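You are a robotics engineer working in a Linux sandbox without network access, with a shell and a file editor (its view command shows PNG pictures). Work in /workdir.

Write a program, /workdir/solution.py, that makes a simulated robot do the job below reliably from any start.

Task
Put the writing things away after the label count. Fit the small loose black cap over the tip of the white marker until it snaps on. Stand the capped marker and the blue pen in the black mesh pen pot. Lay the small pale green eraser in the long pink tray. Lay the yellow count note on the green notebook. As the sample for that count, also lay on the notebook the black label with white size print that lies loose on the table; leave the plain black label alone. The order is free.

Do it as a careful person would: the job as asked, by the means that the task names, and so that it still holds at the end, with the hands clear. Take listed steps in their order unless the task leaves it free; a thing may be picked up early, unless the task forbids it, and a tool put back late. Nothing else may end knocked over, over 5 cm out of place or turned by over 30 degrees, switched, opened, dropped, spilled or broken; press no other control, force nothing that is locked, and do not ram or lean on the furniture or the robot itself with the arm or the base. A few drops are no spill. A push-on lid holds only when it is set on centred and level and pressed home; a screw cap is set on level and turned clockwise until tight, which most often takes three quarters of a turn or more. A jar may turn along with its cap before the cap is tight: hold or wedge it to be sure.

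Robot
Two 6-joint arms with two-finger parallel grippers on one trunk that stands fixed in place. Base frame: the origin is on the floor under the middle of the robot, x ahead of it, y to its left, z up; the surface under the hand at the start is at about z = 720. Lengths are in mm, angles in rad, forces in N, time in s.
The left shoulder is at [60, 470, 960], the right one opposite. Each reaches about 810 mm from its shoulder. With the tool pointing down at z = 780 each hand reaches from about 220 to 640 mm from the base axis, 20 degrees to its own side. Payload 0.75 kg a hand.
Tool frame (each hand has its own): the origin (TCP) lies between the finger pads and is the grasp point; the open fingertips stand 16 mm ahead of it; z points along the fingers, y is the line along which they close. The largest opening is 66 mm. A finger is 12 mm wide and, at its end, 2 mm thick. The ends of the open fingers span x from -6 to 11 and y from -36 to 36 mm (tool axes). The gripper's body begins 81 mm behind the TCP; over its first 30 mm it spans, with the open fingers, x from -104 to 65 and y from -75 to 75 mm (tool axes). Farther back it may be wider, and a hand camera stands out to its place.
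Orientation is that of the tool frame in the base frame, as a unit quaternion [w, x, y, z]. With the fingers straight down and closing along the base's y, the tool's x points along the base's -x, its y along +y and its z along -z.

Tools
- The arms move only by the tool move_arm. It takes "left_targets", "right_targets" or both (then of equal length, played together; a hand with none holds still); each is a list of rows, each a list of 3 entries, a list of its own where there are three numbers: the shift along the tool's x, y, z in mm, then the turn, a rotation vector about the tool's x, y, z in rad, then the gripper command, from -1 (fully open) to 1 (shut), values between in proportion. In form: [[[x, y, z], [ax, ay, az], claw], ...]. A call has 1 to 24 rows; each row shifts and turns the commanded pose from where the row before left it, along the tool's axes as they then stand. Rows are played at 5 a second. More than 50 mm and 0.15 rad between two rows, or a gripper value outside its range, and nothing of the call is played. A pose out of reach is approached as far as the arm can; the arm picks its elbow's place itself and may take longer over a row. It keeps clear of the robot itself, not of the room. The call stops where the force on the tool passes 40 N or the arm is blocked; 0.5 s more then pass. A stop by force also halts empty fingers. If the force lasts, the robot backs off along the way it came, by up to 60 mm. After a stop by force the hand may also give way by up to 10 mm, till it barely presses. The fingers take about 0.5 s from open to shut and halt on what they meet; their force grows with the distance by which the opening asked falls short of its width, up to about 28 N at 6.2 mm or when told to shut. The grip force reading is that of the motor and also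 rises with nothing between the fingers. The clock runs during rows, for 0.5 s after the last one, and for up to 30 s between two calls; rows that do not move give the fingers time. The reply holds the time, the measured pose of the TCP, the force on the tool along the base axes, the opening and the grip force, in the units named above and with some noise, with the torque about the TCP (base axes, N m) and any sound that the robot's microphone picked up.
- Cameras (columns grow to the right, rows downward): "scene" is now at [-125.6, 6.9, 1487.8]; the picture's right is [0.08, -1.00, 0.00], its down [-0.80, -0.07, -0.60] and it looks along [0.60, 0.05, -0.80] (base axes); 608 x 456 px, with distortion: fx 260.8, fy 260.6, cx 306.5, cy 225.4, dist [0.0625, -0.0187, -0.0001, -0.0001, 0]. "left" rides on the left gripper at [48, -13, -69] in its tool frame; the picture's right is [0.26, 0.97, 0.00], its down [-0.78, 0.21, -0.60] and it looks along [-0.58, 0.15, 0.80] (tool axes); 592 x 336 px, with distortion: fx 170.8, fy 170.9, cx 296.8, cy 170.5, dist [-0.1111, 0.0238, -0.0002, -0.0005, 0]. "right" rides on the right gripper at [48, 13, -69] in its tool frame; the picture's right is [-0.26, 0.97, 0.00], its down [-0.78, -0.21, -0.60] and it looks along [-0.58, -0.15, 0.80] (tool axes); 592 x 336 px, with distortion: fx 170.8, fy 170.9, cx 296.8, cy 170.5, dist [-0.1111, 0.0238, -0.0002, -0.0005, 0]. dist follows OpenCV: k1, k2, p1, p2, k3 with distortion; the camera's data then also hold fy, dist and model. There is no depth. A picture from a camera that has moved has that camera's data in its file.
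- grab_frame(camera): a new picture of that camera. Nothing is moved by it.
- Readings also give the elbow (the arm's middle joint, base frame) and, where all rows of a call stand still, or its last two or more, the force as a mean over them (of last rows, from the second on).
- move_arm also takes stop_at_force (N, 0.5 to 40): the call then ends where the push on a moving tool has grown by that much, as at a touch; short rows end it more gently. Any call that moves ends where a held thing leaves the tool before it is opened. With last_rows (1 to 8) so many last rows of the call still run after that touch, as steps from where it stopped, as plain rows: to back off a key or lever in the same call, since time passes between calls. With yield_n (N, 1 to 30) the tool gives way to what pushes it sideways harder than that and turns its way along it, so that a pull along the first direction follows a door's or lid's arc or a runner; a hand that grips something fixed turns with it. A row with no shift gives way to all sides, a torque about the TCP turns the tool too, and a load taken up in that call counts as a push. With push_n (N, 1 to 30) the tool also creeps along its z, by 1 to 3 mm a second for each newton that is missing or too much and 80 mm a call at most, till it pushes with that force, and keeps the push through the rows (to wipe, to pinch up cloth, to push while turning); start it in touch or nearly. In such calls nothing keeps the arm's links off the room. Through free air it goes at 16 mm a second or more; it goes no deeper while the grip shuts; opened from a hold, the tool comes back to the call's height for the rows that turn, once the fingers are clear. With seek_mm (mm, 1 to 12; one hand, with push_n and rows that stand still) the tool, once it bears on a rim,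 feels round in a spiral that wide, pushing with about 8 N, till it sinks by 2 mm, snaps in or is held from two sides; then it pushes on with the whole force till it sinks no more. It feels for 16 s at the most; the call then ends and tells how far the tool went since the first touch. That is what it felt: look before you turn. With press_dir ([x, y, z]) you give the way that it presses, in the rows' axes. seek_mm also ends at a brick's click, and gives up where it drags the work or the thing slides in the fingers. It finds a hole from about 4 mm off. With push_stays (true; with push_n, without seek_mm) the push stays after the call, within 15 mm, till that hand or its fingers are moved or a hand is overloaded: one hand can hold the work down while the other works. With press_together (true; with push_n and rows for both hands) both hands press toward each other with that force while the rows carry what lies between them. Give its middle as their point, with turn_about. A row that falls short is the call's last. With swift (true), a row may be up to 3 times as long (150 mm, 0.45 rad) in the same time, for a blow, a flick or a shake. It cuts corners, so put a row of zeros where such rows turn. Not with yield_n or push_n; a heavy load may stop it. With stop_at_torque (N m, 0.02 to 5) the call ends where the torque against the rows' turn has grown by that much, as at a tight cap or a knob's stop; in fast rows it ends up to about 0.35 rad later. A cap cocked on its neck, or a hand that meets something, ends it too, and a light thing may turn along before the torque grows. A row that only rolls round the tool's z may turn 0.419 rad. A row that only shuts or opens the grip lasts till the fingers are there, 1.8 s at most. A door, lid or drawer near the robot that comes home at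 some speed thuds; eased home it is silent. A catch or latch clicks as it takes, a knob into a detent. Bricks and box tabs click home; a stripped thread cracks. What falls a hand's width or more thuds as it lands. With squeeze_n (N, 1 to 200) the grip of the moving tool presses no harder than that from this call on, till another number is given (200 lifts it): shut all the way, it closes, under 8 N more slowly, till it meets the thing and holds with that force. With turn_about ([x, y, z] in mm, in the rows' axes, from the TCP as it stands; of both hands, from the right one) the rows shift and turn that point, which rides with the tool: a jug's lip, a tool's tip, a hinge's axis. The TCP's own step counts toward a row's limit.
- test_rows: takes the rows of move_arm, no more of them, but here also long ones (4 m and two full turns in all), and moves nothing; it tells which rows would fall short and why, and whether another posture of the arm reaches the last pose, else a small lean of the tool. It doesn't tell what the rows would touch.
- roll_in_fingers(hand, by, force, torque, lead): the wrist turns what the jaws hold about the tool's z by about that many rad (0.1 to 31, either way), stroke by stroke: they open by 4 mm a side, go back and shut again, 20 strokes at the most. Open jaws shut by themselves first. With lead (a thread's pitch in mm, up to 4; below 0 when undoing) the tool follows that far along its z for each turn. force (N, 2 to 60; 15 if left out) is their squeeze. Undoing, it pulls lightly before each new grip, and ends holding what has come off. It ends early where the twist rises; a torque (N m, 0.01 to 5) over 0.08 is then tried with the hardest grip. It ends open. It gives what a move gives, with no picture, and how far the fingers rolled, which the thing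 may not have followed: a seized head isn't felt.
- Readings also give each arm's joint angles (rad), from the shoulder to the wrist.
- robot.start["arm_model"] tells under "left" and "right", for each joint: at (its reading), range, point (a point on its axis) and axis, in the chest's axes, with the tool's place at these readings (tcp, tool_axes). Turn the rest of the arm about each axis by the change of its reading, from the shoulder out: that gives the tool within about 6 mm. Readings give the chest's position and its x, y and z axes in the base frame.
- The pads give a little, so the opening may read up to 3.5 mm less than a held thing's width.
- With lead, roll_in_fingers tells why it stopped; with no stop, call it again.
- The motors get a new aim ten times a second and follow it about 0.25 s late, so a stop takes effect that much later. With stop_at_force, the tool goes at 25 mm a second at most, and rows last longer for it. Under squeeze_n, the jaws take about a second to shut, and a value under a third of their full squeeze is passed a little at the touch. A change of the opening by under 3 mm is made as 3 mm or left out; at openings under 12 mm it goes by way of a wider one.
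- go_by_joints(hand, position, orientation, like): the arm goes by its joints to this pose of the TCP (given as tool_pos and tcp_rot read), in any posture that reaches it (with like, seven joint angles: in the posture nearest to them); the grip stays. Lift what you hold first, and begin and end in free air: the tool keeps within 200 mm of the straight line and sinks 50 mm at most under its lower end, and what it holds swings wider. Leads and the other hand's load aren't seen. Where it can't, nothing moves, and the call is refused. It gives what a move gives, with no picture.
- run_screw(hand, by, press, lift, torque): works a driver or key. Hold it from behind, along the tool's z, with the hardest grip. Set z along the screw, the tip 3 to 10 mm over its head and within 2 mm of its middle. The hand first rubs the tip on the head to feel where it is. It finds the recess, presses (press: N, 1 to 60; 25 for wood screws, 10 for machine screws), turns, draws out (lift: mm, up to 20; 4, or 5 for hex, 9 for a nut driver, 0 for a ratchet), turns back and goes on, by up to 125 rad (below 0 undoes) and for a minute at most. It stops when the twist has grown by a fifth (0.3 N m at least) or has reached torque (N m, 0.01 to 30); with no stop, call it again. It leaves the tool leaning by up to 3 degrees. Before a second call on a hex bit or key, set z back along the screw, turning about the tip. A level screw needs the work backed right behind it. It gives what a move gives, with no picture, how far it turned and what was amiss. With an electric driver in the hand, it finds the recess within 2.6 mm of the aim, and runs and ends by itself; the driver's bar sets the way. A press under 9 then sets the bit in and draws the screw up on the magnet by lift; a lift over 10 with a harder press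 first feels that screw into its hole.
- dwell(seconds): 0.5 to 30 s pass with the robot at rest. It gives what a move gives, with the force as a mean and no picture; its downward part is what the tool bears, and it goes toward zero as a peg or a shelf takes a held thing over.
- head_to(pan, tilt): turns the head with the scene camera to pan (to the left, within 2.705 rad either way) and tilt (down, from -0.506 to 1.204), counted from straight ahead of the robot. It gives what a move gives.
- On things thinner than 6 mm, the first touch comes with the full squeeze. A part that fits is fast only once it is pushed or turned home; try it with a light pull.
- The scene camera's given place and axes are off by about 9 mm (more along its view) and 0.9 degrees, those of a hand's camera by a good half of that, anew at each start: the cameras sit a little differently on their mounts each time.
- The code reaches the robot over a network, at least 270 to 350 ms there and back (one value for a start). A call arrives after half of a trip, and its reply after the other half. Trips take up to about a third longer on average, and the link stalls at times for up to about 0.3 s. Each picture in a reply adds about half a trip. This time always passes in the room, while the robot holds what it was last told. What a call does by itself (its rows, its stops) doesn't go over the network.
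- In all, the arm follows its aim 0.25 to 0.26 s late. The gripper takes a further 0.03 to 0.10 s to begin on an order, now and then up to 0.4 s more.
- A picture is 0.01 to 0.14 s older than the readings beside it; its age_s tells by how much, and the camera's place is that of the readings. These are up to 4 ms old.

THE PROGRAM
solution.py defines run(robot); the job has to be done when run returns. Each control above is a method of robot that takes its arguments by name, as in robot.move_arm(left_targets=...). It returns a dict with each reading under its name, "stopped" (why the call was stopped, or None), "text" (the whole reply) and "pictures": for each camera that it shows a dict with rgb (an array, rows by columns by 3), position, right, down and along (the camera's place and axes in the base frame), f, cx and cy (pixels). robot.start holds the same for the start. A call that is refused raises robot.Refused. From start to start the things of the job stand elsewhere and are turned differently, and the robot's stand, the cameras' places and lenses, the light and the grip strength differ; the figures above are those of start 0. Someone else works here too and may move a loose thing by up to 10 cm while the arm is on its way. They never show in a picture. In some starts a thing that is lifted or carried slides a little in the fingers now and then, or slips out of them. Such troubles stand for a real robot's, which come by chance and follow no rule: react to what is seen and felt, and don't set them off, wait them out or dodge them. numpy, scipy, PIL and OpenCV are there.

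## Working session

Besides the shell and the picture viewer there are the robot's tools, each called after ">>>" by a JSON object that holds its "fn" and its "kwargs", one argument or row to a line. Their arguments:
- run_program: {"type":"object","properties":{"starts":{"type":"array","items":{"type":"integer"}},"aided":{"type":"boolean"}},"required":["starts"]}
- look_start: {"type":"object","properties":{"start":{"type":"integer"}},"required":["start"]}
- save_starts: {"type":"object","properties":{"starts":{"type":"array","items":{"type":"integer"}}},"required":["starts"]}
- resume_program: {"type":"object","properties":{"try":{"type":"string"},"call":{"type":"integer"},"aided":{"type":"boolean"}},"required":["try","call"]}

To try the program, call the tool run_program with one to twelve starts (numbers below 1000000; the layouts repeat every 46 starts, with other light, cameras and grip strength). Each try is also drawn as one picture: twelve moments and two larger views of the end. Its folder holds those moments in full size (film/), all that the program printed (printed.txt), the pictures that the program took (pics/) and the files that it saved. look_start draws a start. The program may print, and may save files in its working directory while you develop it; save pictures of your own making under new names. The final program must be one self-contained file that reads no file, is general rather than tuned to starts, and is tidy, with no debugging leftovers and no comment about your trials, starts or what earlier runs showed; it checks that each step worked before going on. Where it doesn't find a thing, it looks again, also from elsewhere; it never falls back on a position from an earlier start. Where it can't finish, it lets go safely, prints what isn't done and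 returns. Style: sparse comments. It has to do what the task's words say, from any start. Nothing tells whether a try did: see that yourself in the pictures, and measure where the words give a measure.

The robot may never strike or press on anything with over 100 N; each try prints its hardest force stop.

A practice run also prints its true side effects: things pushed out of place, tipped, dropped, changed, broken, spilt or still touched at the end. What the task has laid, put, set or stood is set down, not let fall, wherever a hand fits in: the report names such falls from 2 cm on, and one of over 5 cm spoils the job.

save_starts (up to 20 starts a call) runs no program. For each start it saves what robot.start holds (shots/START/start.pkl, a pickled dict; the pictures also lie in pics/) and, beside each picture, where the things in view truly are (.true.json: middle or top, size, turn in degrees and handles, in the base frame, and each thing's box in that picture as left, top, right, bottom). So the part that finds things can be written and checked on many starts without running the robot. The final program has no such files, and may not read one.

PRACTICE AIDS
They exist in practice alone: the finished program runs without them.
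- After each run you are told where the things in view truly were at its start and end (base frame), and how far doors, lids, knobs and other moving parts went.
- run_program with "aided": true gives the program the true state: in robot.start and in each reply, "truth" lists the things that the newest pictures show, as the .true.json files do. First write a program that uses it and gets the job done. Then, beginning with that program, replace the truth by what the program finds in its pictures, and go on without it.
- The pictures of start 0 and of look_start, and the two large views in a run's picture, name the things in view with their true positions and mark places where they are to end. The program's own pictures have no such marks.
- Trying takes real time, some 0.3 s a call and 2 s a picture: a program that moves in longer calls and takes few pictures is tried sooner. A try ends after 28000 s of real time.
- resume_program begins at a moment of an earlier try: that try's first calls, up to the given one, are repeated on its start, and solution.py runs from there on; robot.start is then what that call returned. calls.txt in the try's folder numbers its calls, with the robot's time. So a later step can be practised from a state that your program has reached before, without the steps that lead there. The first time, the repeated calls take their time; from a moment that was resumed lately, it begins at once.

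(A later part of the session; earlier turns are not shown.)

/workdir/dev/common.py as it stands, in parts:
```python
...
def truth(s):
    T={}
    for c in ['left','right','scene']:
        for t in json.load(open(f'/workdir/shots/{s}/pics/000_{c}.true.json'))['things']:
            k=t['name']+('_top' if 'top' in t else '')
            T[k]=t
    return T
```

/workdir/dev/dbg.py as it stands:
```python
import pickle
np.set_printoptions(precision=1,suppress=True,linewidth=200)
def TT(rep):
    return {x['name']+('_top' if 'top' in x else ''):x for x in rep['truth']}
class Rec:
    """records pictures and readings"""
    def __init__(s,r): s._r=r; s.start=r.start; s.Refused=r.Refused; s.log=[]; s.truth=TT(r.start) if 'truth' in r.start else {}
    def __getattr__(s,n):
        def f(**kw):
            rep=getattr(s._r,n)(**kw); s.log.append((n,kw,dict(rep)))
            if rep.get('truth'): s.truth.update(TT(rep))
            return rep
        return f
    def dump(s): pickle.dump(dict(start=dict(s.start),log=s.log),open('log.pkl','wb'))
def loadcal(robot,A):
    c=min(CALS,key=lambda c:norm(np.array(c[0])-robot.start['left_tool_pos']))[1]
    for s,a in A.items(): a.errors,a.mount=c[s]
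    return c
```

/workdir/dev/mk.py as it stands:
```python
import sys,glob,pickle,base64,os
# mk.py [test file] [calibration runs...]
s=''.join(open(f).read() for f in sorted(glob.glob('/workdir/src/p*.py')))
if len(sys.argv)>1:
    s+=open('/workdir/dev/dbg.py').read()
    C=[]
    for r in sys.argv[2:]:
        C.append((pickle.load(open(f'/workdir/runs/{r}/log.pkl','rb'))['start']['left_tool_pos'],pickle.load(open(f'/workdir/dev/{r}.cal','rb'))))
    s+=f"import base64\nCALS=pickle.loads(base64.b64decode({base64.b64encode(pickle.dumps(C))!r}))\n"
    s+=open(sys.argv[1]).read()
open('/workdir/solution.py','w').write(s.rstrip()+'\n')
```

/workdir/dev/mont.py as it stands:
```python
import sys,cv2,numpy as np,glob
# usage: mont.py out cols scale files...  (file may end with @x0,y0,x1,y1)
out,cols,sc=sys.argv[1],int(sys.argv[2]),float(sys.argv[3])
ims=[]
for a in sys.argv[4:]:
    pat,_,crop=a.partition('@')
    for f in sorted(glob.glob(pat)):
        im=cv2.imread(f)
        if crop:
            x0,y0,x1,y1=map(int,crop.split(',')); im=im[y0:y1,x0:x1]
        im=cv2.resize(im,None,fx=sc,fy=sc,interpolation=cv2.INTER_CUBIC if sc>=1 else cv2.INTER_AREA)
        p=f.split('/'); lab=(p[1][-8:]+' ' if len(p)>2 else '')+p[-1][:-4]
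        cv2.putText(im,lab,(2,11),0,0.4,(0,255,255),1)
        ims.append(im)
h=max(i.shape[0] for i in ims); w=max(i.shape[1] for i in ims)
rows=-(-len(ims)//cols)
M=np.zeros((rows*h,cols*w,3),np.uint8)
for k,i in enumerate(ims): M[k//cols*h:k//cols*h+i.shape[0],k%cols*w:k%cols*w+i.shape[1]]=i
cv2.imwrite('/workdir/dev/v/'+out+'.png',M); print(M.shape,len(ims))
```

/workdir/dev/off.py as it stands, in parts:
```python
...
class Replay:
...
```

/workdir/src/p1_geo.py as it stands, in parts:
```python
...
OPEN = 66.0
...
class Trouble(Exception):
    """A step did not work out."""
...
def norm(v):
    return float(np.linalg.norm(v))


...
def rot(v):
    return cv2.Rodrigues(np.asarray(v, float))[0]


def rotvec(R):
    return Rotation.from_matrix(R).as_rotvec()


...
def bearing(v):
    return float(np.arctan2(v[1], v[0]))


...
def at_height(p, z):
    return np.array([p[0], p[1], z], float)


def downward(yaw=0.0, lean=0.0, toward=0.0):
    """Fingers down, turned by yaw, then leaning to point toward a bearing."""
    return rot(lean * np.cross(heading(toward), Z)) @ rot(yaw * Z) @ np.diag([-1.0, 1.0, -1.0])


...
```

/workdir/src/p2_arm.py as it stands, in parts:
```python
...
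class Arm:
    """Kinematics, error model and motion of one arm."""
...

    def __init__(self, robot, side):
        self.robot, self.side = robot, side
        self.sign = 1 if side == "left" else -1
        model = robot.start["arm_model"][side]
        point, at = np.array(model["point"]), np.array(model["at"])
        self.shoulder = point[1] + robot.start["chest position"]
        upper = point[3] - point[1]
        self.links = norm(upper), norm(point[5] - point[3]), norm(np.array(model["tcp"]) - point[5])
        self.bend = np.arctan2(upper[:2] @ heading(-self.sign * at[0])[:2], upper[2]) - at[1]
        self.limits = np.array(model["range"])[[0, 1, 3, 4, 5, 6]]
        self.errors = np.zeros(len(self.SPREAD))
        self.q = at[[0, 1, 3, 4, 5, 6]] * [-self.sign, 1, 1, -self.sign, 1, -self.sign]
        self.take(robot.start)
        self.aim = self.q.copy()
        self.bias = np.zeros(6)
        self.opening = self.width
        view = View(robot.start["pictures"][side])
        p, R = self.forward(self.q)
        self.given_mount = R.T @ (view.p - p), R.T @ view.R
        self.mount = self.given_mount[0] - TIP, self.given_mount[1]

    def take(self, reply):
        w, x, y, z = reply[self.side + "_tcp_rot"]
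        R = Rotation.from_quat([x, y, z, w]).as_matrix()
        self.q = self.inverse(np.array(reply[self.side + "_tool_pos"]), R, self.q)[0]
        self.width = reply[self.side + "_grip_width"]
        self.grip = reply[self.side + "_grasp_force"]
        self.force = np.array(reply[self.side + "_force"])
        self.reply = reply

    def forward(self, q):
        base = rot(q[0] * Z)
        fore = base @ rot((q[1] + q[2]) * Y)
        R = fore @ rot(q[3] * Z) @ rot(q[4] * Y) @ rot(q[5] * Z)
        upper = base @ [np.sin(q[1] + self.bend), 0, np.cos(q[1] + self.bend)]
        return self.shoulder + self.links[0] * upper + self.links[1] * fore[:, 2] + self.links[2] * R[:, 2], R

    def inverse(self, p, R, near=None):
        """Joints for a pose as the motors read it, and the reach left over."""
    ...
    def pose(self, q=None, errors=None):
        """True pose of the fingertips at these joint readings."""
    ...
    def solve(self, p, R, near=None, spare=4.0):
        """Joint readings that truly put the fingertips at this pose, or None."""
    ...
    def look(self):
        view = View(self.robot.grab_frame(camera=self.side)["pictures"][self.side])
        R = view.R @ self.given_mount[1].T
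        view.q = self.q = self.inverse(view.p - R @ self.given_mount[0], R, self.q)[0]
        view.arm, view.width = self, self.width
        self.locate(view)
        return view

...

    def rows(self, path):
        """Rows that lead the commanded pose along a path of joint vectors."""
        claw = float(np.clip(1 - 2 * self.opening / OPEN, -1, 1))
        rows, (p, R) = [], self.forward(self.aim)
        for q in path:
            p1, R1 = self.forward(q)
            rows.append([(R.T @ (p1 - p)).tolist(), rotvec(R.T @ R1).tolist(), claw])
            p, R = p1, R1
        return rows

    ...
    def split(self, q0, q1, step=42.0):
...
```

```bash
cd /workdir; python3 - <<'E'
s=open('src/p2_arm.py').read()
a=s.index('    def rows(self, path):')
s=s[:a]+'''    def rows(self, aims, openings):
        rows, (p, R) = [], self.forward(self.aim)
        for q, opening in zip(aims, openings):
            p1, R1 = self.forward(q)
            claw = float(np.clip(1 - 2 * opening / OPEN, -1, 1))
            rows.append([(R.T @ (p1 - p)).tolist(), rotvec(R.T @ R1).tolist(), claw])
            p, R = p1, R1
        return rows

    def send(self, aims, openings=None, **options):
        """Command these joint aims. Returns why the call stopped, if it did."""
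        openings = [self.opening] * len(aims) if openings is None else list(openings)
        self.opening = openings[-1]
        for k in range(0, len(aims), 24):
            rows = self.rows(aims[k:k + 24], openings[k:k + 24])
            reply = self.robot.move_arm(**{self.side + "_targets": rows}, **options)
            self.take(reply)
            self.aim = aims[k:k + 24][-1].copy()
            why = reply["stopped"] or ("out of reach" if "out of reach" in reply["text"] else None)
            if why or "push_n" in options:
                self.aim, self.goal = self.q.copy(), self.q.copy()
                self.drive[:], self.sag[:] = 0, 0
            if why:
                return why
        return None

    def follow(self, path, rest=1, free=True, **options):
        """Go along a path of joint vectors, leading each joint by its friction."""
        aims, before = [], self.goal
        for q in path:
            self.drive = np.where(abs(q - before) > 0.0007, np.sign(q - before), self.drive)
            aims.append(q + self.sag + self.drive * self.FRICTION)
            before = q
        self.goal = path[-1].copy()
        why = self.send(aims + aims[-1:] * rest, **options)
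        if free and not why:
            self.sag = np.clip(self.aim - self.q - self.drive * self.FRICTION, -0.06, 0.06)
        return why

    def between(self, q0, q1, step=30.0):
        for n in itertools.count(1):
            path = np.linspace(q0, q1, n + 1)
            poses = [self.forward(q) for q in path]
            if all(norm(a[0] - b[0]) < step and np.trace(a[1].T @ b[1]) > 1 + 2 * np.cos(0.115)
                   for a, b in zip(poses, poses[1:])):
                return list(path[1:])

    def straight(self, p, R=None, step=25.0, start=None):
        """Joint path along a straight line, or None."""
        q = self.goal if start is None else start
        p0, R0 = self.pose(q)
        turn = rotvec(R0.T @ (R0 if R is None else R))
        n = int(max(norm(p - p0) / step, norm(turn) / 0.09)) + 1
        path = []
        for t in np.arange(1, n + 1) / n:
            q = self.solve(p0 + t * (p - p0), R0 @ rot(t * turn), q, spare=0.5)
            if q is None:
                return None
            path.append(q)
        return path

    def line(self, p, R=None, step=25.0, **options):
        path = self.straight(np.asarray(p, float), R, step)
        if path is None:
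            raise Trouble(f"the {self.side} hand can't reach")
        return self.follow(path, **options)

    def settle(self, within=0.8, tries=5, weights=(1, 1, 1)):
        """Nudge the joints until the fingertips are where they should be."""
        goal = self.goal.copy()
        for _ in range(tries):
            if norm((self.pose()[0] - self.pose(goal)[0]) * weights) < within:
                return True
            wanted = np.where(abs(goal - self.q) > self.CLOSE, goal, self.q)
            self.goal = self.q.copy()
            why = self.follow([wanted], rest=1)
            self.goal = goal
            if why:
                return False
        return norm((self.pose()[0] - self.pose(goal)[0]) * weights) < within

    def fingers(self, opening, steps=1, rest=2, **options):
        openings = list(np.linspace(min(self.width, OPEN), opening, steps + 1)[1:]) + [opening] * rest
        return self.send([self.aim] * len(openings), openings, **options)


'''
s=s.replace('''        self.aim = self.q.copy()
        self.bias = np.zeros(6)
''','''        self.aim, self.goal = self.q.copy(), self.q.copy()
        self.drive, self.sag = np.zeros(6), np.zeros(6)
''').replace('''
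    def __init__(self, robot, side):''','''    FRICTION = np.array([0.0018, 0.014, 0.0055, 0.001, 0.003, 0.001])
    CLOSE = np.array([0.0008, 0.0012, 0.0015, 0.003, 0.003, 0.006])

    def __init__(self, robot, side):''')
open('src/p2_arm.py','w').write(s)
E
cat >> dev/dbg.py <<'E'
def st(a,tag=''):
    p,R=a.pose(); g,G=a.pose(a.goal)
    ex=[l for l in a.reply['text'].split('\n') if not l.startswith(('time','left_','right_','chest','head','left joints','right joints'))]
    print(tag,a.side[0],'t',a.reply['time'],'p',p,'err',p-g,np.degrees(rotvec(R@G.T)),'F',a.force,'w',a.width,a.grip,*ex)
def tr(robot,n):
    t=robot.truth[n]; print('   ',n,t['centre'],t.get('own_corners',''),t.get('lies_open',''),t.get('tilt',''),t.get('top_z',''))
E
cat > dev/t.py <<'E'
def run(robot):
    robot=Rec(robot); A={s:Arm(robot,s) for s in('left','right')}; loadcal(robot,A)
    L,R=A['left'],A['right']
    L.follow(L.between(L.goal,L.solve(np.array([240,470,960.]),downward())))
    D=downward(np.radians(21-90+180)); p=np.array([461.8,-150.5,720])
    R.opening=20
    R.follow(R.between(R.goal,R.solve(p+[0,0,150],D))); st(R)
    R.line(p+[0,0,40]); st(R); R.settle(); st(R); R.look()
    R.line(p+[0,0,6],step=10); st(R); R.settle(); st(R); R.look()
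    for z in(2,-1,-4,-7):
        R.line(p+[0,0,z],step=3,free=False); st(R)
    R.look()
    for w in(15,10):
        R.fingers(w); st(R); R.look(); tr(robot,'lone size label')
    R.fingers(0); st(R); R.look(); tr(robot,'lone size label')
    R.line(p+[0,0,25],step=6); st(R); R.look(); tr(robot,'lone size label')
    robot.dump()
E
python3 dev/mk.py dev/t.py 005_start0
cat > dev/last.sh <<'E'
ls -d /workdir/runs/* | tail -${1:-1} | sed 's#/workdir/##'
E
```

```text
(no output)
```

>>> {"fn": "run_program", "kwargs": {
  "starts": [0],
  "aided": true
}}

```text
start 0: the program ran to its end; ended at 48 s after 29 calls; force stops 0; side effects: none; picture: runs/007_start0/film.png
truly, at the start (base frame, mm): marker pen middle [464.0, -51.0, 727.0], turned -90.0 degrees; pen pot top [447.0, -298.0, 724.0], turned 97.0 degrees; pen middle [323.0, 41.0, 725.0], turned -172.0 degrees; eraser middle [372.0, -435.0, 723.0], turned 3.0 degrees; pen tray top [531.0, -348.0, 724.0], turned 89.0 degrees; count note middle [500.0, -40.0, 720.0], its own corners [[471.0, -27.0, 721.0], [486.0, -68.0, 720.0], [529.0, -53.0, 721.0], [515.0, -12.0, 721.0]], 100% lying open; notebook middle [412.0, 297.0, 726.0], turned 27.0 degrees; lone size label middle [460.0, -150.0, 721.0], its own corners [[446.0, -148.0, 721.0], [451.0, -161.0, 721.0], [474.0, -152.0, 721.0], [469.0, -139.0, 721.0]], 100% lying open; pen pot middle [447.0, -298.0, 769.0], turned 97.0 degrees; marker cap middle [339.0, -180.0, 736.0], turned -90.0 degrees; long pink tray middle [531.0, -348.0, 725.0], turned 89.0 degrees; xxxl size label middle [592.0, 82.0, 728.0], its own corners [[598.0, 94.0, 730.0], [586.0, 93.0, 725.0], [585.0, 70.0, 726.0], [598.0, 70.0, 733.0]], 100% lying open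; tape tag middle [583.0, -140.0, 721.0], turned -72.0 degrees; square number 8 tub middle [650.0, 106.0, 756.0], turned -90.0 degrees; filled mailing bag middle [620.0, -513.0, 765.0]
truly, at the end (base frame, mm): marker pen middle [464.0, -51.0, 727.0], turned -90.0 degrees; pen pot top [447.0, -298.0, 724.0], turned 97.0 degrees; pen middle [323.0, 41.0, 725.0], turned -172.0 degrees; eraser middle [372.0, -435.0, 723.0], turned 3.0 degrees; pen tray top [531.0, -348.0, 724.0], turned 89.0 degrees; count note middle [500.0, -40.0, 720.0], its own corners [[471.0, -27.0, 721.0], [486.0, -68.0, 720.0], [529.0, -53.0, 721.0], [515.0, -12.0, 721.0]], 100% lying open; notebook middle [412.0, 297.0, 726.0], turned 27.0 degrees; lone size label middle [459.0, -153.0, 721.0], its own corners [[447.0, -155.0, 721.0], [456.0, -163.0, 721.0], [470.0, -151.0, 721.0], [461.0, -141.0, 721.0]], 97% lying open; marker cap middle [339.0, -180.0, 736.0], turned -90.0 degrees; tape tag middle [583.0, -140.0, 721.0], turned -72.0 degrees; pen pot middle [447.0, -298.0, 769.0], turned 97.0 degrees; stray blank label middle [652.0, -108.0, 721.0], its own corners [[640.0, -115.0, 721.0], [652.0, -122.0, 721.0], [664.0, -100.0, 721.0], [651.0, -94.0, 721.0]], 100% lying open; long pink tray middle [531.0, -348.0, 725.0], turned 89.0 degrees; xxxl size label middle [641.0, 56.0, 730.0], its own corners [[646.0, 69.0, 732.0], [654.0, 58.0, 731.0], [635.0, 44.0, 727.0], [627.0, 55.0, 729.0]], 100% lying open; number 7 tub middle [728.0, -184.0, 742.0], turned -101.0 degrees; blank label middle [720.0, -63.0, 722.0], its own corners [[731.0, -71.0, 722.0], [732.0, -57.0, 722.0], [709.0, -54.0, 722.0], [707.0, -68.0, 722.0]], 100% lying open
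 r t 9.0 p [ 460.7 -151.2  866.6] err [-1.1 -0.7 -3.4] [-0.4  0.4 -0.3] F [-10.8  -9.4   0.7] w 19.9 0.0
 r t 11.1 p [ 462.1 -148.5  760.3] err [0.3 2.  0.3] [ 0.4 -0.2  0.6] F [2.5 2.6 4.8] w 19.9 0.1
 r t 17.6 p [ 461.4 -151.6  759.8] err [-0.4 -1.1 -0.2] [-0.1  0.2 -0.1] F [ 0.8  1.1 -7.7] w 19.9 0.1
 r t 20.1 p [ 465.8 -147.1  735. ] err [4.  3.4 9. ] [ 1.  -0.8  0. ] F [-13.1  -9.4   5.6] w 19.9 0.0
 r t 26.6 p [ 461.2 -151.2  723.5] err [-0.6 -0.7 -2.5] [-0.1  0.2 -0.1] F [13.3 10.5 -6.9] w 19.9 0.1
 r t 28.7 p [ 460.2 -150.4  722.2] err [-1.6  0.1  0.2] [ 0.1  0.  -0.2] F [-6.1 -5.7  3.7] w 19.9 0.0
 r t 30.2 p [ 460.3 -150.1  722. ] err [-1.5  0.4  3. ] [ 0.1 -0.1 -0.1] F [-3.8 -3.5  5.2] w 19.9 0.1
 r t 31.8 p [ 460.7 -149.8  720.9] err [-1.1  0.7  4.9] [ 0.2 -0.2 -0.1] F [-7.5 -6.9  8.4] w 19.9 0.0
 r t 33.2 p [ 461.7 -149.   720.5] err [-0.1  1.5  7.5] [ 0.3 -0.4 -0.1] F [-5.5 -4.8 10. ] w 19.9 0.2
 r t 35.5 p [ 462.2 -148.6  720.4] err [0.4 1.9 7.4] [ 0.3 -0.7 -0.2] F [-3.5 -4.3 10.9] w 15.4 1.3
    lone size label [462.0, -149.0, 720.0] [[450.0, -145.0, 720.0], [455.0, -158.0, 720.0], [473.0, -152.0, 720.0], [468.0, -139.0, 720.0]] 1.0  721.0
 r t 37.7 p [ 462.3 -147.8  720.7] err [0.5 2.7 7.7] [ 0.7 -0.5 -0.1] F [-3.8 -3.5 10.2] w 10.1 0.0
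    lone size label [463.0, -148.0, 720.0] [[453.0, -144.0, 720.0], [457.0, -157.0, 720.0], [473.0, -152.0, 720.0], [470.0, -138.0, 720.0]] 1.0  720.0
 r t 44.7 p [ 462.7 -147.4  720.7] err [0.9 3.1 7.7] [ 0.6 -0.6 -0.1] F [-4.3 -4.3  9.9] w 1.0 2.4
    lone size label [463.0, -149.0, 720.0] [[457.0, -143.0, 720.0], [460.0, -155.0, 720.0], [470.0, -153.0, 720.0], [466.0, -140.0, 720.0]] 0.61  720.0
 r t 47.6 p [ 457.7 -151.1  733.8] err [0. 0. 0.] [0. 0. 0.] F [-3.4 -1.6 -0.3] w 0.0 0.1 stopped in row 6 (right hand): the held thing left the tool; the commanded pose is now the measured one
    lone size label [459.0, -153.0, 721.0] [[447.0, -155.0, 721.0], [456.0, -163.0, 721.0], [470.0, -151.0, 721.0], [461.0, -141.0, 721.0]] 0.97  721.0
```

```bash
cd /workdir; r=$(sh dev/last.sh); head -8 $r/printed.txt; rm $r/pics/000*; python3 dev/mont.py a 4 2 "$r/pics/*right.png@200,80,400,250"
```

```text
 r t 9.0 p [ 460.7 -151.2  866.6] err [-1.1 -0.7 -3.4] [-0.4  0.4 -0.3] F [-10.8  -9.4   0.7] w 19.9 0.0
 r t 11.1 p [ 462.1 -148.5  760.3] err [0.3 2.  0.3] [ 0.4 -0.2  0.6] F [2.5 2.6 4.8] w 19.9 0.1
 r t 17.6 p [ 461.4 -151.6  759.8] err [-0.4 -1.1 -0.2] [-0.1  0.2 -0.1] F [ 0.8  1.1 -7.7] w 19.9 0.1
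 r t 20.1 p [ 465.8 -147.1  735. ] err [4.  3.4 9. ] [ 1.  -0.8  0. ] F [-13.1  -9.4   5.6] w 19.9 0.0
 r t 26.6 p [ 461.2 -151.2  723.5] err [-0.6 -0.7 -2.5] [-0.1  0.2 -0.1] F [13.3 10.5 -6.9] w 19.9 0.1
 r t 28.7 p [ 460.2 -150.4  722.2] err [-1.6  0.1  0.2] [ 0.1  0.  -0.2] F [-6.1 -5.7  3.7] w 19.9 0.0
 r t 30.2 p [ 460.3 -150.1  722. ] err [-1.5  0.4  3. ] [ 0.1 -0.1 -0.1] F [-3.8 -3.5  5.2] w 19.9 0.1
 r t 31.8 p [ 460.7 -149.8  720.9] err [-1.1  0.7  4.9] [ 0.2 -0.2 -0.1] F [-7.5 -6.9  8.4] w 19.9 0.0
(680, 1600, 3) 7
```

View /workdir/dev/v/a.png

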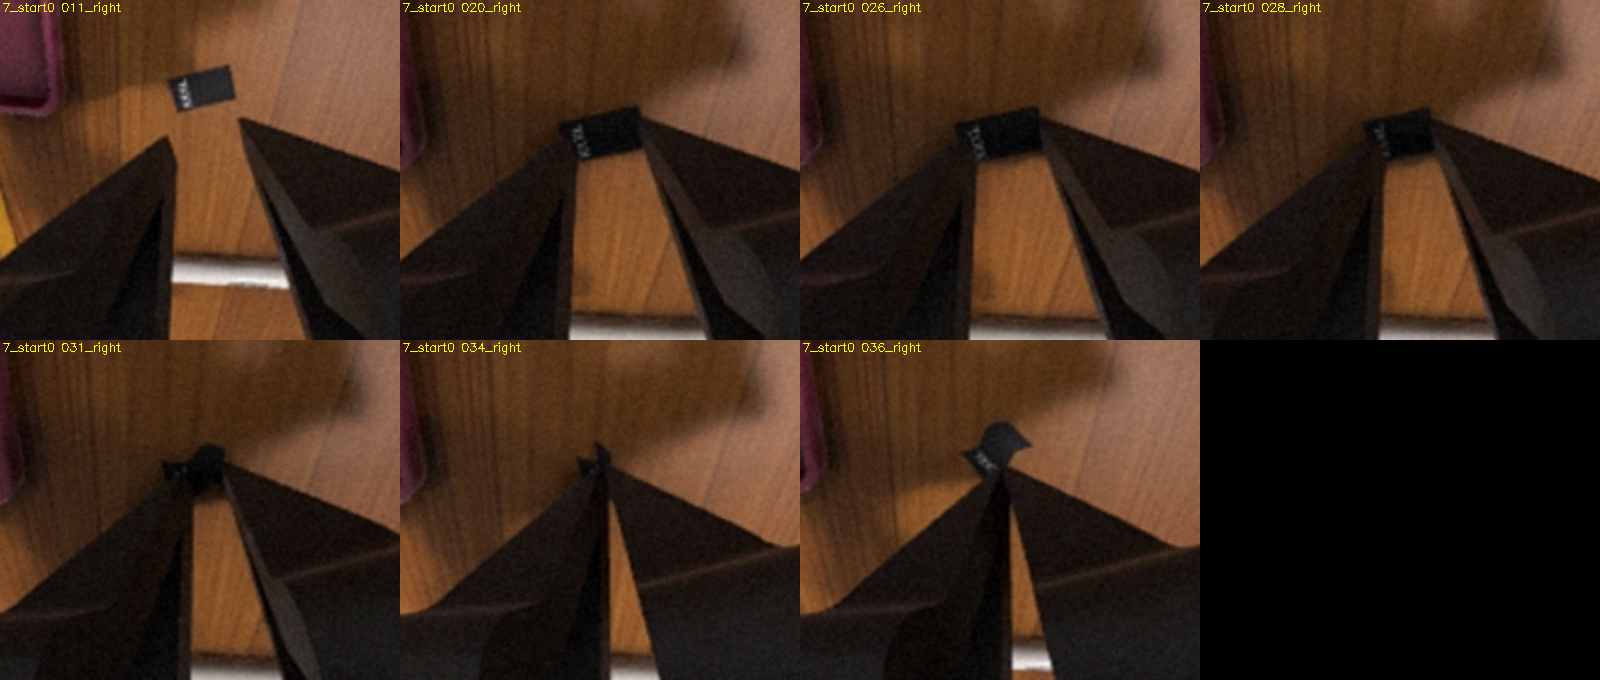

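```bash
cd /workdir/dev; cat > fr2.py <<'E'
from off import *
np.set_printoptions(precision=0,suppress=True,linewidth=200)
r=Replay(sys.argv[1]); side=sys.argv[2]
a=Arm(r,side); p,R=a.forward(a.q); aim=a.q.copy()
for k,(n,kw,rep) in enumerate(r.log):
    if n!='move_arm' or side+'_targets' not in kw: continue
    a0=aim.copy()
    for s,t,g in kw[side+'_targets']:
        p=p+R@s; R=R@rot(t); aim=a.inverse(p,R,aim)[0]
    q0=a.q.copy(); a.take(rep)
    f=lambda v:' '.join(f'{x*1000:4.0f}' for x in v)
    print(k+1,'daim',f(aim-a0),' dq',f(a.q-q0),' lag',f(aim-a.q),g,len(kw[side+'_targets']))
E
python3 fr2.py 007_start0 right | tail -20; tail -9 ../runs/007_start0/calls.txt
```

```text
3 daim   -2  152  112    2 -266   -8  dq   -0  151  102    5 -270  -17  lag   -1    8    5   -0    1    2 0.3939393939393939 6
4 daim   -5    1    0   -5   14   12  dq   -5    7   -2   -3   17   10  lag   -1    3    6   -2   -2    4 0.3939393939393939 2
5 daim    7  -34   -0    0  -15    0  dq    3   -1    1   -3  -12    2  lag    3  -29    5    1   -6    2 0.3939393939393939 2
6 daim    0   -4    0    0    0    0  dq    2    0   -1   -1   -2    5  lag    0  -34    6    2   -4   -2 0.3939393939393939 2
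7 daim   -6   -5   -0    6   10   -8  dq   -1   -2    2    1    5   -1  lag   -4  -36    4    8    1   -9 0.3939393939393939 2
8 daim   -1   -2  -13    4   -0    0  dq   -3   -2   -2    5    3   -5  lag   -3  -36   -8    6   -2   -4 0.3939393939393939 2
10 daim    1   94   -0   -1  -76   -0  dq   -1   49   -2    5  -73   -6  lag   -1    8   -6   -0   -5    2 0.3939393939393939 5
11 daim    6   16   13   -9    9    0  dq    1   14    2  -10    4   -1  lag    4   10    5    1    1    3 0.3939393939393939 2
12 daim   -0    2    0    5    0    8  dq    2    3    1    1    0   11  lag    2    9    4    6    1   -0 0.3939393939393939 2
13 daim   -4   -0  -13    0    0    0  dq   -2    4   -9    4    8   -4  lag   -1    5    1    2   -7    3 0.3939393939393939 2
14 daim   -0  -33   19    0  -14    0  dq   -1   -0    3    1  -11   -1  lag    0  -28   16    1  -11    5 0.3939393939393939 2
15 daim    5   -5    5    0    0    0  dq    0   -0    4    0    2    0  lag    5  -33   17    1  -13    4 0.3939393939393939 2
17 daim    1   31   -0   -2   -7   -0  dq    3   -1    8   -1  -11    5  lag    3   -1    9   -0   -9   -0 0.3939393939393939 3
18 daim   -0    6   -1    0   -5   -0  dq    1   -0    2   -2   -4   -0  lag    2    5    6    1  -10   -0 0.3939393939393939 3
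19 daim   -0    6   -1    0   -5   -0  dq   -0    3   -1    1   -3   -1  lag    3    9    6    0  -12    0 0.3939393939393939 3
20 daim   -0    6   -1    0   -5   -0  dq    0    2   -2   -1   -4    1  lag    2   14    8    1  -13   -1 0.3939393939393939 3
22 daim    0    0    0    0    0    0  dq    1    0    0   -4   -3    5  lag    1   14    7    5  -10   -6 0.5454545454545454 3
24 daim    0    0    0    0    0    0  dq   -2   -0   -1    8   -1   -8  lag    3   14    8   -3   -9    2 0.696969696969697 3
26 daim    0    0    0    0    0    0  dq    1    1   -3   -2    1    2  lag    2   12   11   -1  -10    0 1.0 3
28 daim    0  -93    5   -0   65    0  dq    1  -28    5   -0   50    3  lag    1  -53   12   -0    5   -3 1.0 7
21 33.7 s grab_frame
22 35.5 s move_arm
23 35.9 s grab_frame
24 37.7 s move_arm
25 38.2 s grab_frame
26 44.7 s move_arm
27 45.1 s grab_frame
28 47.6 s move_arm
29 48.1 s grab_frame
```

```bash
cd /workdir; python3 - <<'E'
s=open('src/p2_arm.py').read()
a=s.index('    def follow(self'); b=s.index('    def between')
s=s[:a]+'''    def follow(self, path, rest=1, free=True, **options):
        """Go along a path of joint vectors, leading each joint by its friction."""
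        aims, before, start = [], self.goal, self.q.copy()
        for q in path:
            way = np.where(abs(q - before) > 0.0005, np.sign(q - before), self.drive)
            self.offset = np.where(way != self.drive, np.where(way > 0, *self.lead), self.offset)
            self.drive, before = way, q
            aims.append(q + self.offset)
        self.goal = path[-1].copy()
        why = self.send(aims + aims[-1:] * rest, **options)
        if free and not why:
            lag = np.clip(self.aim - self.q, -0.08, 0.08)
            known = ((self.q - start) * self.drive > 0.003) | ((self.goal - self.q) * self.drive > 0.001)
            self.offset = np.where(known, lag, self.offset)
            self.lead = np.where(known & [self.drive > 0, self.drive < 0], lag, self.lead)
        return why

'''+s[b:]
a=s.index('    def settle(self'); b=s.index('    def fingers')
s=s[:a]+'''    def jacobian(self):
        p, R = self.pose()
        moved = [self.pose(self.q + 1e-4 * step) for step in np.eye(6)]
        return np.array([np.r_[p1 - p, rotvec(R1 @ R.T)] for p1, R1 in moved]).T / 1e-4

    def settle(self, within=0.8, tries=4, slack=Z, give=0.3):
        """Nudge the fingertips onto the goal, sparing the joints that stick most."""
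        goal = self.goal.copy()
        p1, R1 = self.pose(goal)
        care = np.eye(6) * ([1.0] * 3 + [45.0] * 3)
        care[:3, :3] -= (1 - give) * np.outer(slack, slack)
        for k in range(tries + 1):
            p, R = self.pose()
            miss = care @ np.r_[p1 - p, rotvec(R1 @ R.T)]
            if norm(miss[:3]) < within and norm(miss[3:]) < 1.2 or k == tries:
                break
            J, options = care @ self.jacobian(), []
            for used in itertools.product((0, 1), repeat=3):
                used = np.r_[used, 1, 1, 1]
                step = np.linalg.solve((J * used).T @ (J * used) + 200 * np.eye(6), (J * used).T @ miss)
                turning = used[:3] * np.where(step * self.drive < 0, 1, 0.1)[:3]
                options.append((norm(J @ step - miss) + turning @ [0.3, 3.0, 1.2], len(options), step))
            step = min(options)[2]
            step[abs(step) < 0.0012] = 0
            self.goal, self.offset = self.q.copy(), self.aim - self.q
            if self.follow([self.q + step]):
                return False
        self.goal, self.offset = goal, self.aim - goal
        return norm(miss[:3]) < 2 * within

'''+s[b:]
s=s.replace("        self.drive, self.sag = np.zeros(6), np.zeros(6)\n","        self.drive, self.offset, self.lead = np.zeros(6), np.zeros(6), np.array(self.FRICTION)\n")
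s=s.replace("self.drive[:], self.sag[:] = 0, 0","self.drive, self.offset = np.zeros(6), np.zeros(6)")
a=s.index('    FRICTION ='); b=s.index('\n    def __init__')
s=s[:a]+"    # how far a joint trails its aim, going up and going down\n    FRICTION = [[0.002, 0.011, 0.006, 0.002, 0.004, 0.002], [-0.002, -0.028, -0.008, -0.002, -0.005, -0.002]]\n"+s[b:]
a=s.index('    def take(self'); b=s.index('        self.width = reply')
s=s[:a]+'''    def take(self, reply):
        q = np.array(reply[self.side + "_joint angles"])[[0, 1, 3, 4, 5, 6]] * self.senses
        p = self.forward(q)[0]
        J = np.array([self.forward(q + 1e-4 * step)[0] - p for step in np.eye(6)]).T / 1e-4
        self.q = q + np.linalg.pinv(J) @ (reply[self.side + "_tool_pos"] - p)
'''+s[b:]
s=s.replace("        self.q = at[[0, 1, 3, 4, 5, 6]] * [-self.sign, 1, 1, -self.sign, 1, -self.sign]\n","        self.senses = np.array([-self.sign, 1, 1, -self.sign, 1, -self.sign])\n")
open('src/p2_arm.py','w').write(s)
E
cat > dev/t.py <<'E'
def run(robot):
    robot=Rec(robot); A={s:Arm(robot,s) for s in('left','right')}; loadcal(robot,A)
    L,R=A['left'],A['right']
    L.follow(L.between(L.goal,L.solve(np.array([240,470,960.]),downward())))
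    D=downward(np.radians(21-90+180)); p=np.array([461.8,-150.5,720])
    R.opening=66; R.follow(R.between(R.goal,R.solve(p+[0,0,150],D))); st(R)
    R.fingers(0,rest=0); st(R); R.fingers(0,rest=0); st(R)
    R.opening=20
    R.line(p+[0,0,40]); st(R); R.settle(); st(R)
    R.line(p+[0,0,5],step=10); st(R); R.settle(); st(R)
    R.line(p+[0,0,-5],step=3,free=False); st(R)
    R.look()
    R.fingers(0,rest=0); st(R); R.look(); tr(robot,'lone size label')
    R.fingers(0,rest=0); st(R); R.look(); tr(robot,'lone size label')
    for z in(0,4,10,25):
        R.line(p+[0,0,z],step=3); st(R); R.look(); tr(robot,'lone size label')
    robot.dump()
E
python3 dev/mk.py dev/t.py 005_start0
```

```text
(no output)
```

>>> {"fn": "run_program", "kwargs": {
  "starts": [0],
  "aided": true
}}

```text
start 0: the program ran to its end; ended at 37 s after 21 calls; force stops 0; side effects: none; picture: runs/008_start0/film.png
truly, at the start (base frame, mm): marker pen middle [464.0, -51.0, 727.0], turned -90.0 degrees; pen pot top [447.0, -298.0, 724.0], turned 97.0 degrees; pen middle [323.0, 41.0, 725.0], turned -172.0 degrees; eraser middle [372.0, -435.0, 723.0], turned 3.0 degrees; pen tray top [531.0, -348.0, 724.0], turned 89.0 degrees; count note middle [500.0, -40.0, 720.0], its own corners [[471.0, -27.0, 721.0], [486.0, -68.0, 720.0], [529.0, -53.0, 721.0], [515.0, -12.0, 721.0]], 100% lying open; notebook middle [412.0, 297.0, 726.0], turned 27.0 degrees; lone size label middle [460.0, -150.0, 721.0], its own corners [[446.0, -148.0, 721.0], [451.0, -161.0, 721.0], [474.0, -152.0, 721.0], [469.0, -139.0, 721.0]], 100% lying open; pen pot middle [447.0, -298.0, 769.0], turned 97.0 degrees; marker cap middle [339.0, -180.0, 736.0], turned -90.0 degrees; long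 pink tray middle [531.0, -348.0, 725.0], turned 89.0 degrees; xxxl size label middle [592.0, 82.0, 728.0], its own corners [[598.0, 94.0, 730.0], [586.0, 93.0, 725.0], [585.0, 70.0, 726.0], [598.0, 70.0, 733.0]], 100% lying open; tape tag middle [583.0, -140.0, 721.0], turned -72.0 degrees; square number 8 tub middle [650.0, 106.0, 756.0], turned -90.0 degrees; filled mailing bag middle [620.0, -513.0, 765.0]
truly, at the end (base frame, mm): marker pen middle [464.0, -51.0, 727.0], turned -90.0 degrees; pen pot top [447.0, -298.0, 724.0], turned 97.0 degrees; pen middle [323.0, 41.0, 725.0], turned -172.0 degrees; eraser middle [372.0, -435.0, 723.0], turned 3.0 degrees; pen tray top [531.0, -348.0, 724.0], turned 89.0 degrees; count note middle [500.0, -40.0, 720.0], its own corners [[471.0, -27.0, 721.0], [486.0, -68.0, 720.0], [529.0, -53.0, 721.0], [515.0, -12.0, 721.0]], 100% lying open; notebook middle [412.0, 297.0, 726.0], turned 27.0 degrees; lone size label middle [461.0, -149.0, 721.0], its own corners [[447.0, -147.0, 721.0], [452.0, -160.0, 721.0], [475.0, -151.0, 721.0], [469.0, -138.0, 721.0]], 100% lying open; marker cap middle [339.0, -180.0, 736.0], turned -90.0 degrees; tape tag middle [583.0, -140.0, 721.0], turned -72.0 degrees; pen pot middle [447.0, -298.0, 769.0], turned 97.0 degrees; stray blank label middle [652.0, -108.0, 721.0], its own corners [[640.0, -115.0, 721.0], [652.0, -122.0, 721.0], [664.0, -100.0, 721.0], [651.0, -94.0, 721.0]], 100% lying open; long pink tray middle [531.0, -348.0, 725.0], turned 89.0 degrees; number 7 tub middle [728.0, -184.0, 742.0], turned -101.0 degrees; blank label middle [718.0, -57.0, 723.0], its own corners [[705.0, -51.0, 723.0], [707.0, -65.0, 724.0], [731.0, -63.0, 723.0], [729.0, -49.0, 723.0]], 100%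 lying open; blank label middle [720.0, -63.0, 722.0], its own corners [[731.0, -71.0, 722.0], [732.0, -57.0, 722.0], [709.0, -54.0, 722.0], [707.0, -68.0, 722.0]], 100% lying open
 r t 9.0 p [ 463.2 -150.3  868.8] err [ 1.4  0.2 -1.2] [-0.1  0.1 -0.1] F [-17.4 -15.   -1.4] w 66.0 0.1
 r t 10.5 p [ 463.  -149.4  868.7] err [ 1.2  1.1 -1.3] [-0.2 -0.  -0.1] F [-3.  -2.8  3. ] w 0.0 21.5
 r t 11.6 p [ 463.  -149.3  868.6] err [ 1.2  1.2 -1.4] [-0.1 -0.  -0.1] F [-2.2 -2.7  1.9] w 0.0 21.5
 r t 13.7 p [ 463.  -148.6  763.2] err [1.2 1.9 3.2] [ 0.1 -0.2  0. ] F [2.6 2.6 5.7] w 19.9 0.1
 r t 15.1 p [ 461.6 -150.9  759.3] err [-0.2 -0.4 -0.7] [-0.1 -0.3  0.1] F [3.9 3.2 4. ] w 19.9 0.0
 r t 17.0 p [ 461.7 -151.1  725.9] err [-0.1 -0.6  0.9] [-0.1 -0.3  0.1] F [-13.1 -10.8   5.9] w 19.9 0.0
 r t 17.0 p [ 461.7 -151.1  725.9] err [-0.1 -0.6  0.9] [-0.1 -0.3  0.1] F [-13.1 -10.8   5.9] w 19.9 0.0
 r t 18.8 p [ 463.8 -149.4  720.8] err [2.  1.1 5.8] [ 0.1 -0.6  0.1] F [-12.8 -10.    9.5] w 20.2 0.3
 r t 25.4 p [ 466.1 -147.6  720.7] err [4.3 2.9 5.7] [ 0.3 -1.3  0.3] F [-7.  -6.4  8.7] w 1.2 1.1
    lone size label [469.0, -145.0, 720.0] [[457.0, -142.0, 720.0], [462.0, -155.0, 720.0], [482.0, -148.0, 721.0], [477.0, -135.0, 721.0]] 1.0  721.0
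 r t 27.0 p [ 466.2 -147.6  720.7] err [4.4 2.9 5.7] [ 0.3 -1.3  0.2] F [-3.1 -2.1  8.5] w 1.2 0.5
    lone size label [469.0, -145.0, 720.0] [[457.0, -142.0, 720.0], [462.0, -155.0, 720.0], [482.0, -148.0, 721.0], [477.0, -135.0, 721.0]] 1.0  721.0
 r t 29.2 p [ 461.8 -151.2  720.7] err [ 0.  -0.7  0.7] [-0.7 -0.1  0.2] F [10.9  9.4 -6. ] w 1.0 0.5
    lone size label [465.0, -149.0, 720.0] [[453.0, -146.0, 720.0], [458.0, -159.0, 720.0], [477.0, -151.0, 721.0], [472.0, -138.0, 721.0]] 1.0  721.0
 r t 31.2 p [ 458.4 -151.   720.5] err [-3.4 -0.5 -3.5] [-0.3  0.4 -0.3] F [16.6 13.4 -6.5] w 0.7 0.1
    lone size label [461.0, -149.0, 721.0] [[449.0, -146.0, 720.0], [454.0, -159.0, 720.0], [474.0, -151.0, 721.0], [469.0, -138.0, 721.0]] 1.0  721.0
 r t 33.2 p [ 457.8 -151.7  723.8] err [-4.  -1.2 -6.2] [-0.4  0.6 -0.3] F [ 3.5  3.1 -8.9] w 0.7 0.0
    lone size label [461.0, -149.0, 721.0] [[447.0, -147.0, 721.0], [452.0, -160.0, 721.0], [475.0, -151.0, 721.0], [469.0, -138.0, 721.0]] 1.0  721.0
 r t 35.9 p [ 460.8 -149.2  745.4] err [-1.   1.3  0.4] [ 0.2 -0.1 -0.3] F [14.9 11.7 -8.3] w 0.7 0.0
    lone size label [461.0, -149.0, 721.0] [[447.0, -147.0, 721.0], [452.0, -160.0, 721.0], [475.0, -151.0, 721.0], [469.0, -138.0, 721.0]] 1.0  721.0
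```

```bash
cd /workdir; r=$(sh dev/last.sh); head -8 $r/printed.txt; rm $r/pics/000*; python3 dev/mont.py a 4 2.5 "$r/pics/*right.png@240,100,360,190"
```

```text
 r t 9.0 p [ 463.2 -150.3  868.8] err [ 1.4  0.2 -1.2] [-0.1  0.1 -0.1] F [-17.4 -15.   -1.4] w 66.0 0.1
 r t 10.5 p [ 463.  -149.4  868.7] err [ 1.2  1.1 -1.3] [-0.2 -0.  -0.1] F [-3.  -2.8  3. ] w 0.0 21.5
 r t 11.6 p [ 463.  -149.3  868.6] err [ 1.2  1.2 -1.4] [-0.1 -0.  -0.1] F [-2.2 -2.7  1.9] w 0.0 21.5
 r t 13.7 p [ 463.  -148.6  763.2] err [1.2 1.9 3.2] [ 0.1 -0.2  0. ] F [2.6 2.6 5.7] w 19.9 0.1
 r t 15.1 p [ 461.6 -150.9  759.3] err [-0.2 -0.4 -0.7] [-0.1 -0.3  0.1] F [3.9 3.2 4. ] w 19.9 0.0
 r t 17.0 p [ 461.7 -151.1  725.9] err [-0.1 -0.6  0.9] [-0.1 -0.3  0.1] F [-13.1 -10.8   5.9] w 19.9 0.0
 r t 17.0 p [ 461.7 -151.1  725.9] err [-0.1 -0.6  0.9] [-0.1 -0.3  0.1] F [-13.1 -10.8   5.9] w 19.9 0.0
 r t 18.8 p [ 463.8 -149.4  720.8] err [2.  1.1 5.8] [ 0.1 -0.6  0.1] F [-12.8 -10.    9.5] w 20.2 0.3
(450, 1200, 3) 7
```

View /workdir/dev/v/a.png

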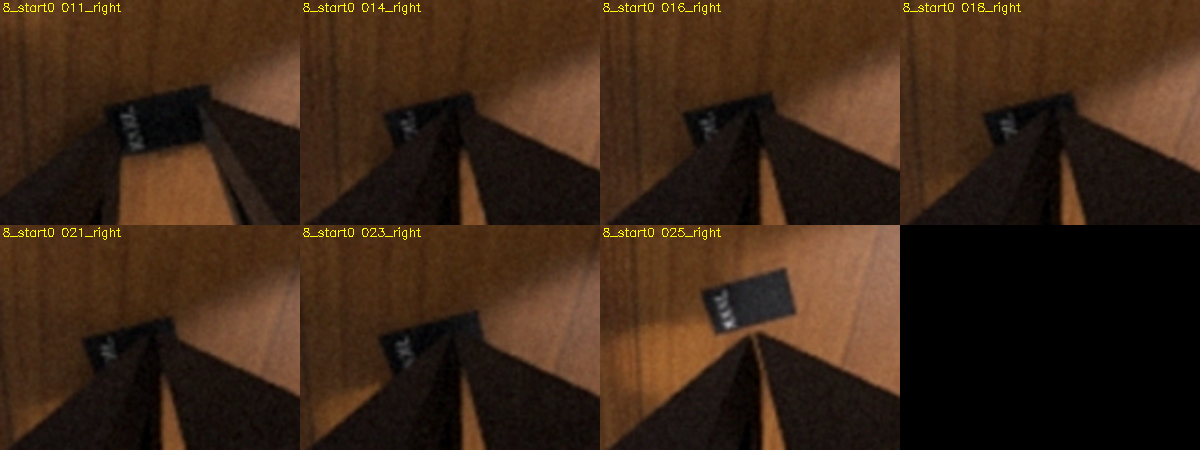

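```bash
cd /workdir; python3 - <<'E'
s=open('src/p2_arm.py').read()
b=s.index('    def fingers')
s=s[:b]+'''    def leaning(self, force):
        """Change of the joint aims that pushes with this force and moves nothing."""
        return self.jacobian()[:3].T @ force / 1000 / self.STIFFNESS

    def press(self, force, steps=3, **options):
        step = self.leaning(np.asarray(force, float))
        return self.send([self.aim + step * min(k / steps, 1) for k in range(1, steps + 2)], **options)

    def lift_off(self, height=8.0):
        """Rise by the shoulder alone, so that nothing drags while it sticks."""
        rise = np.array([0, -1, 0, 0, 0.5, 0]) * height / norm((self.pose()[0] - self.shoulder)[:2])
        self.goal = self.q.copy()
        self.offset = np.where(np.arange(6) == 1, self.aim - self.q, np.clip(self.aim - self.q, *self.lead[::-1]))
        for _ in range(4):
            z = self.pose()[0][2]
            why = self.follow([self.goal + rise * k / 3 for k in (1, 2, 3)])
            self.goal = self.q.copy()
            if why or self.pose()[0][2] > z + 0.4 * height:
                return why

'''+s[b:]
s=s.replace("\n    def __init__(self, robot, side)","    STIFFNESS = np.array([200.0, 160.0, 200.0, 80.0, 80.0, 80.0])  # N m / rad\n\n    def __init__(self, robot, side)",1)
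open('src/p2_arm.py','w').write(s)
E
cat >> dev/dbg.py <<'E'
def sheet(robot,a,n,tag=''):
    a.look(); t=robot.truth[n]; c=np.array(t['own_corners']); e=[norm(c[i]-c[i-1]) for i in range(4)]
    print('   ',tag,t['centre'],'edges',np.array(e),'open',t['lies_open'],'top',t['top_z'],'w',a.width,a.grip)
    k=int(np.argmax(e)); return c.mean(0),bearing(c[k]-c[k-1])
E
cat > dev/t.py <<'E'
def run(robot):
    robot=Rec(robot); A={s:Arm(robot,s) for s in('left','right')}; loadcal(robot,A)
    L,R=A['left'],A['right']; N='lone size label'
    L.follow(L.between(L.goal,L.solve(np.array([240,470,960.]),downward())))
    D=downward(np.radians(111)); p=np.array([461.8,-150.5,720])
    R.opening=30; R.follow(R.between(R.goal,R.solve(p+[0,0,150],D))); R.line(p+[0,0,40])
    for w,F,close in((19,10,8),(19,10,0),(30,5,8),(30,5,0),(15,16,0)):
        print('TRIAL',w,F,close)
        c,ang=sheet(robot,R,N,'before'); p=at_height(c,720)+[1.8,-.5,0]; D=downward(ang%np.pi+np.pi/2)
        R.opening=w; R.line(p+[0,0,35],D); R.line(p+[0,0,12],step=10); R.settle(); R.line(p+[0,0,2.5],step=4); R.settle(); st(R)
        R.press(-F*Z); st(R)
        R.fingers(close,steps=1,rest=0); st(R); sheet(robot,R,N,'shut')
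        R.lift_off(); st(R); R.line(p+[0,0,25],D,step=6); st(R); sheet(robot,R,N,'lifted')
        R.line(p+[0,0,4],D,step=6); R.fingers(30); R.line(p+[0,0,40],D); sheet(robot,R,N,'free'); robot.dwell(seconds=5)
    sheet(robot,R,N,'end')
    robot.dump()
E
python3 dev/mk.py dev/t.py 005_start0
```

```text
(no output)
```

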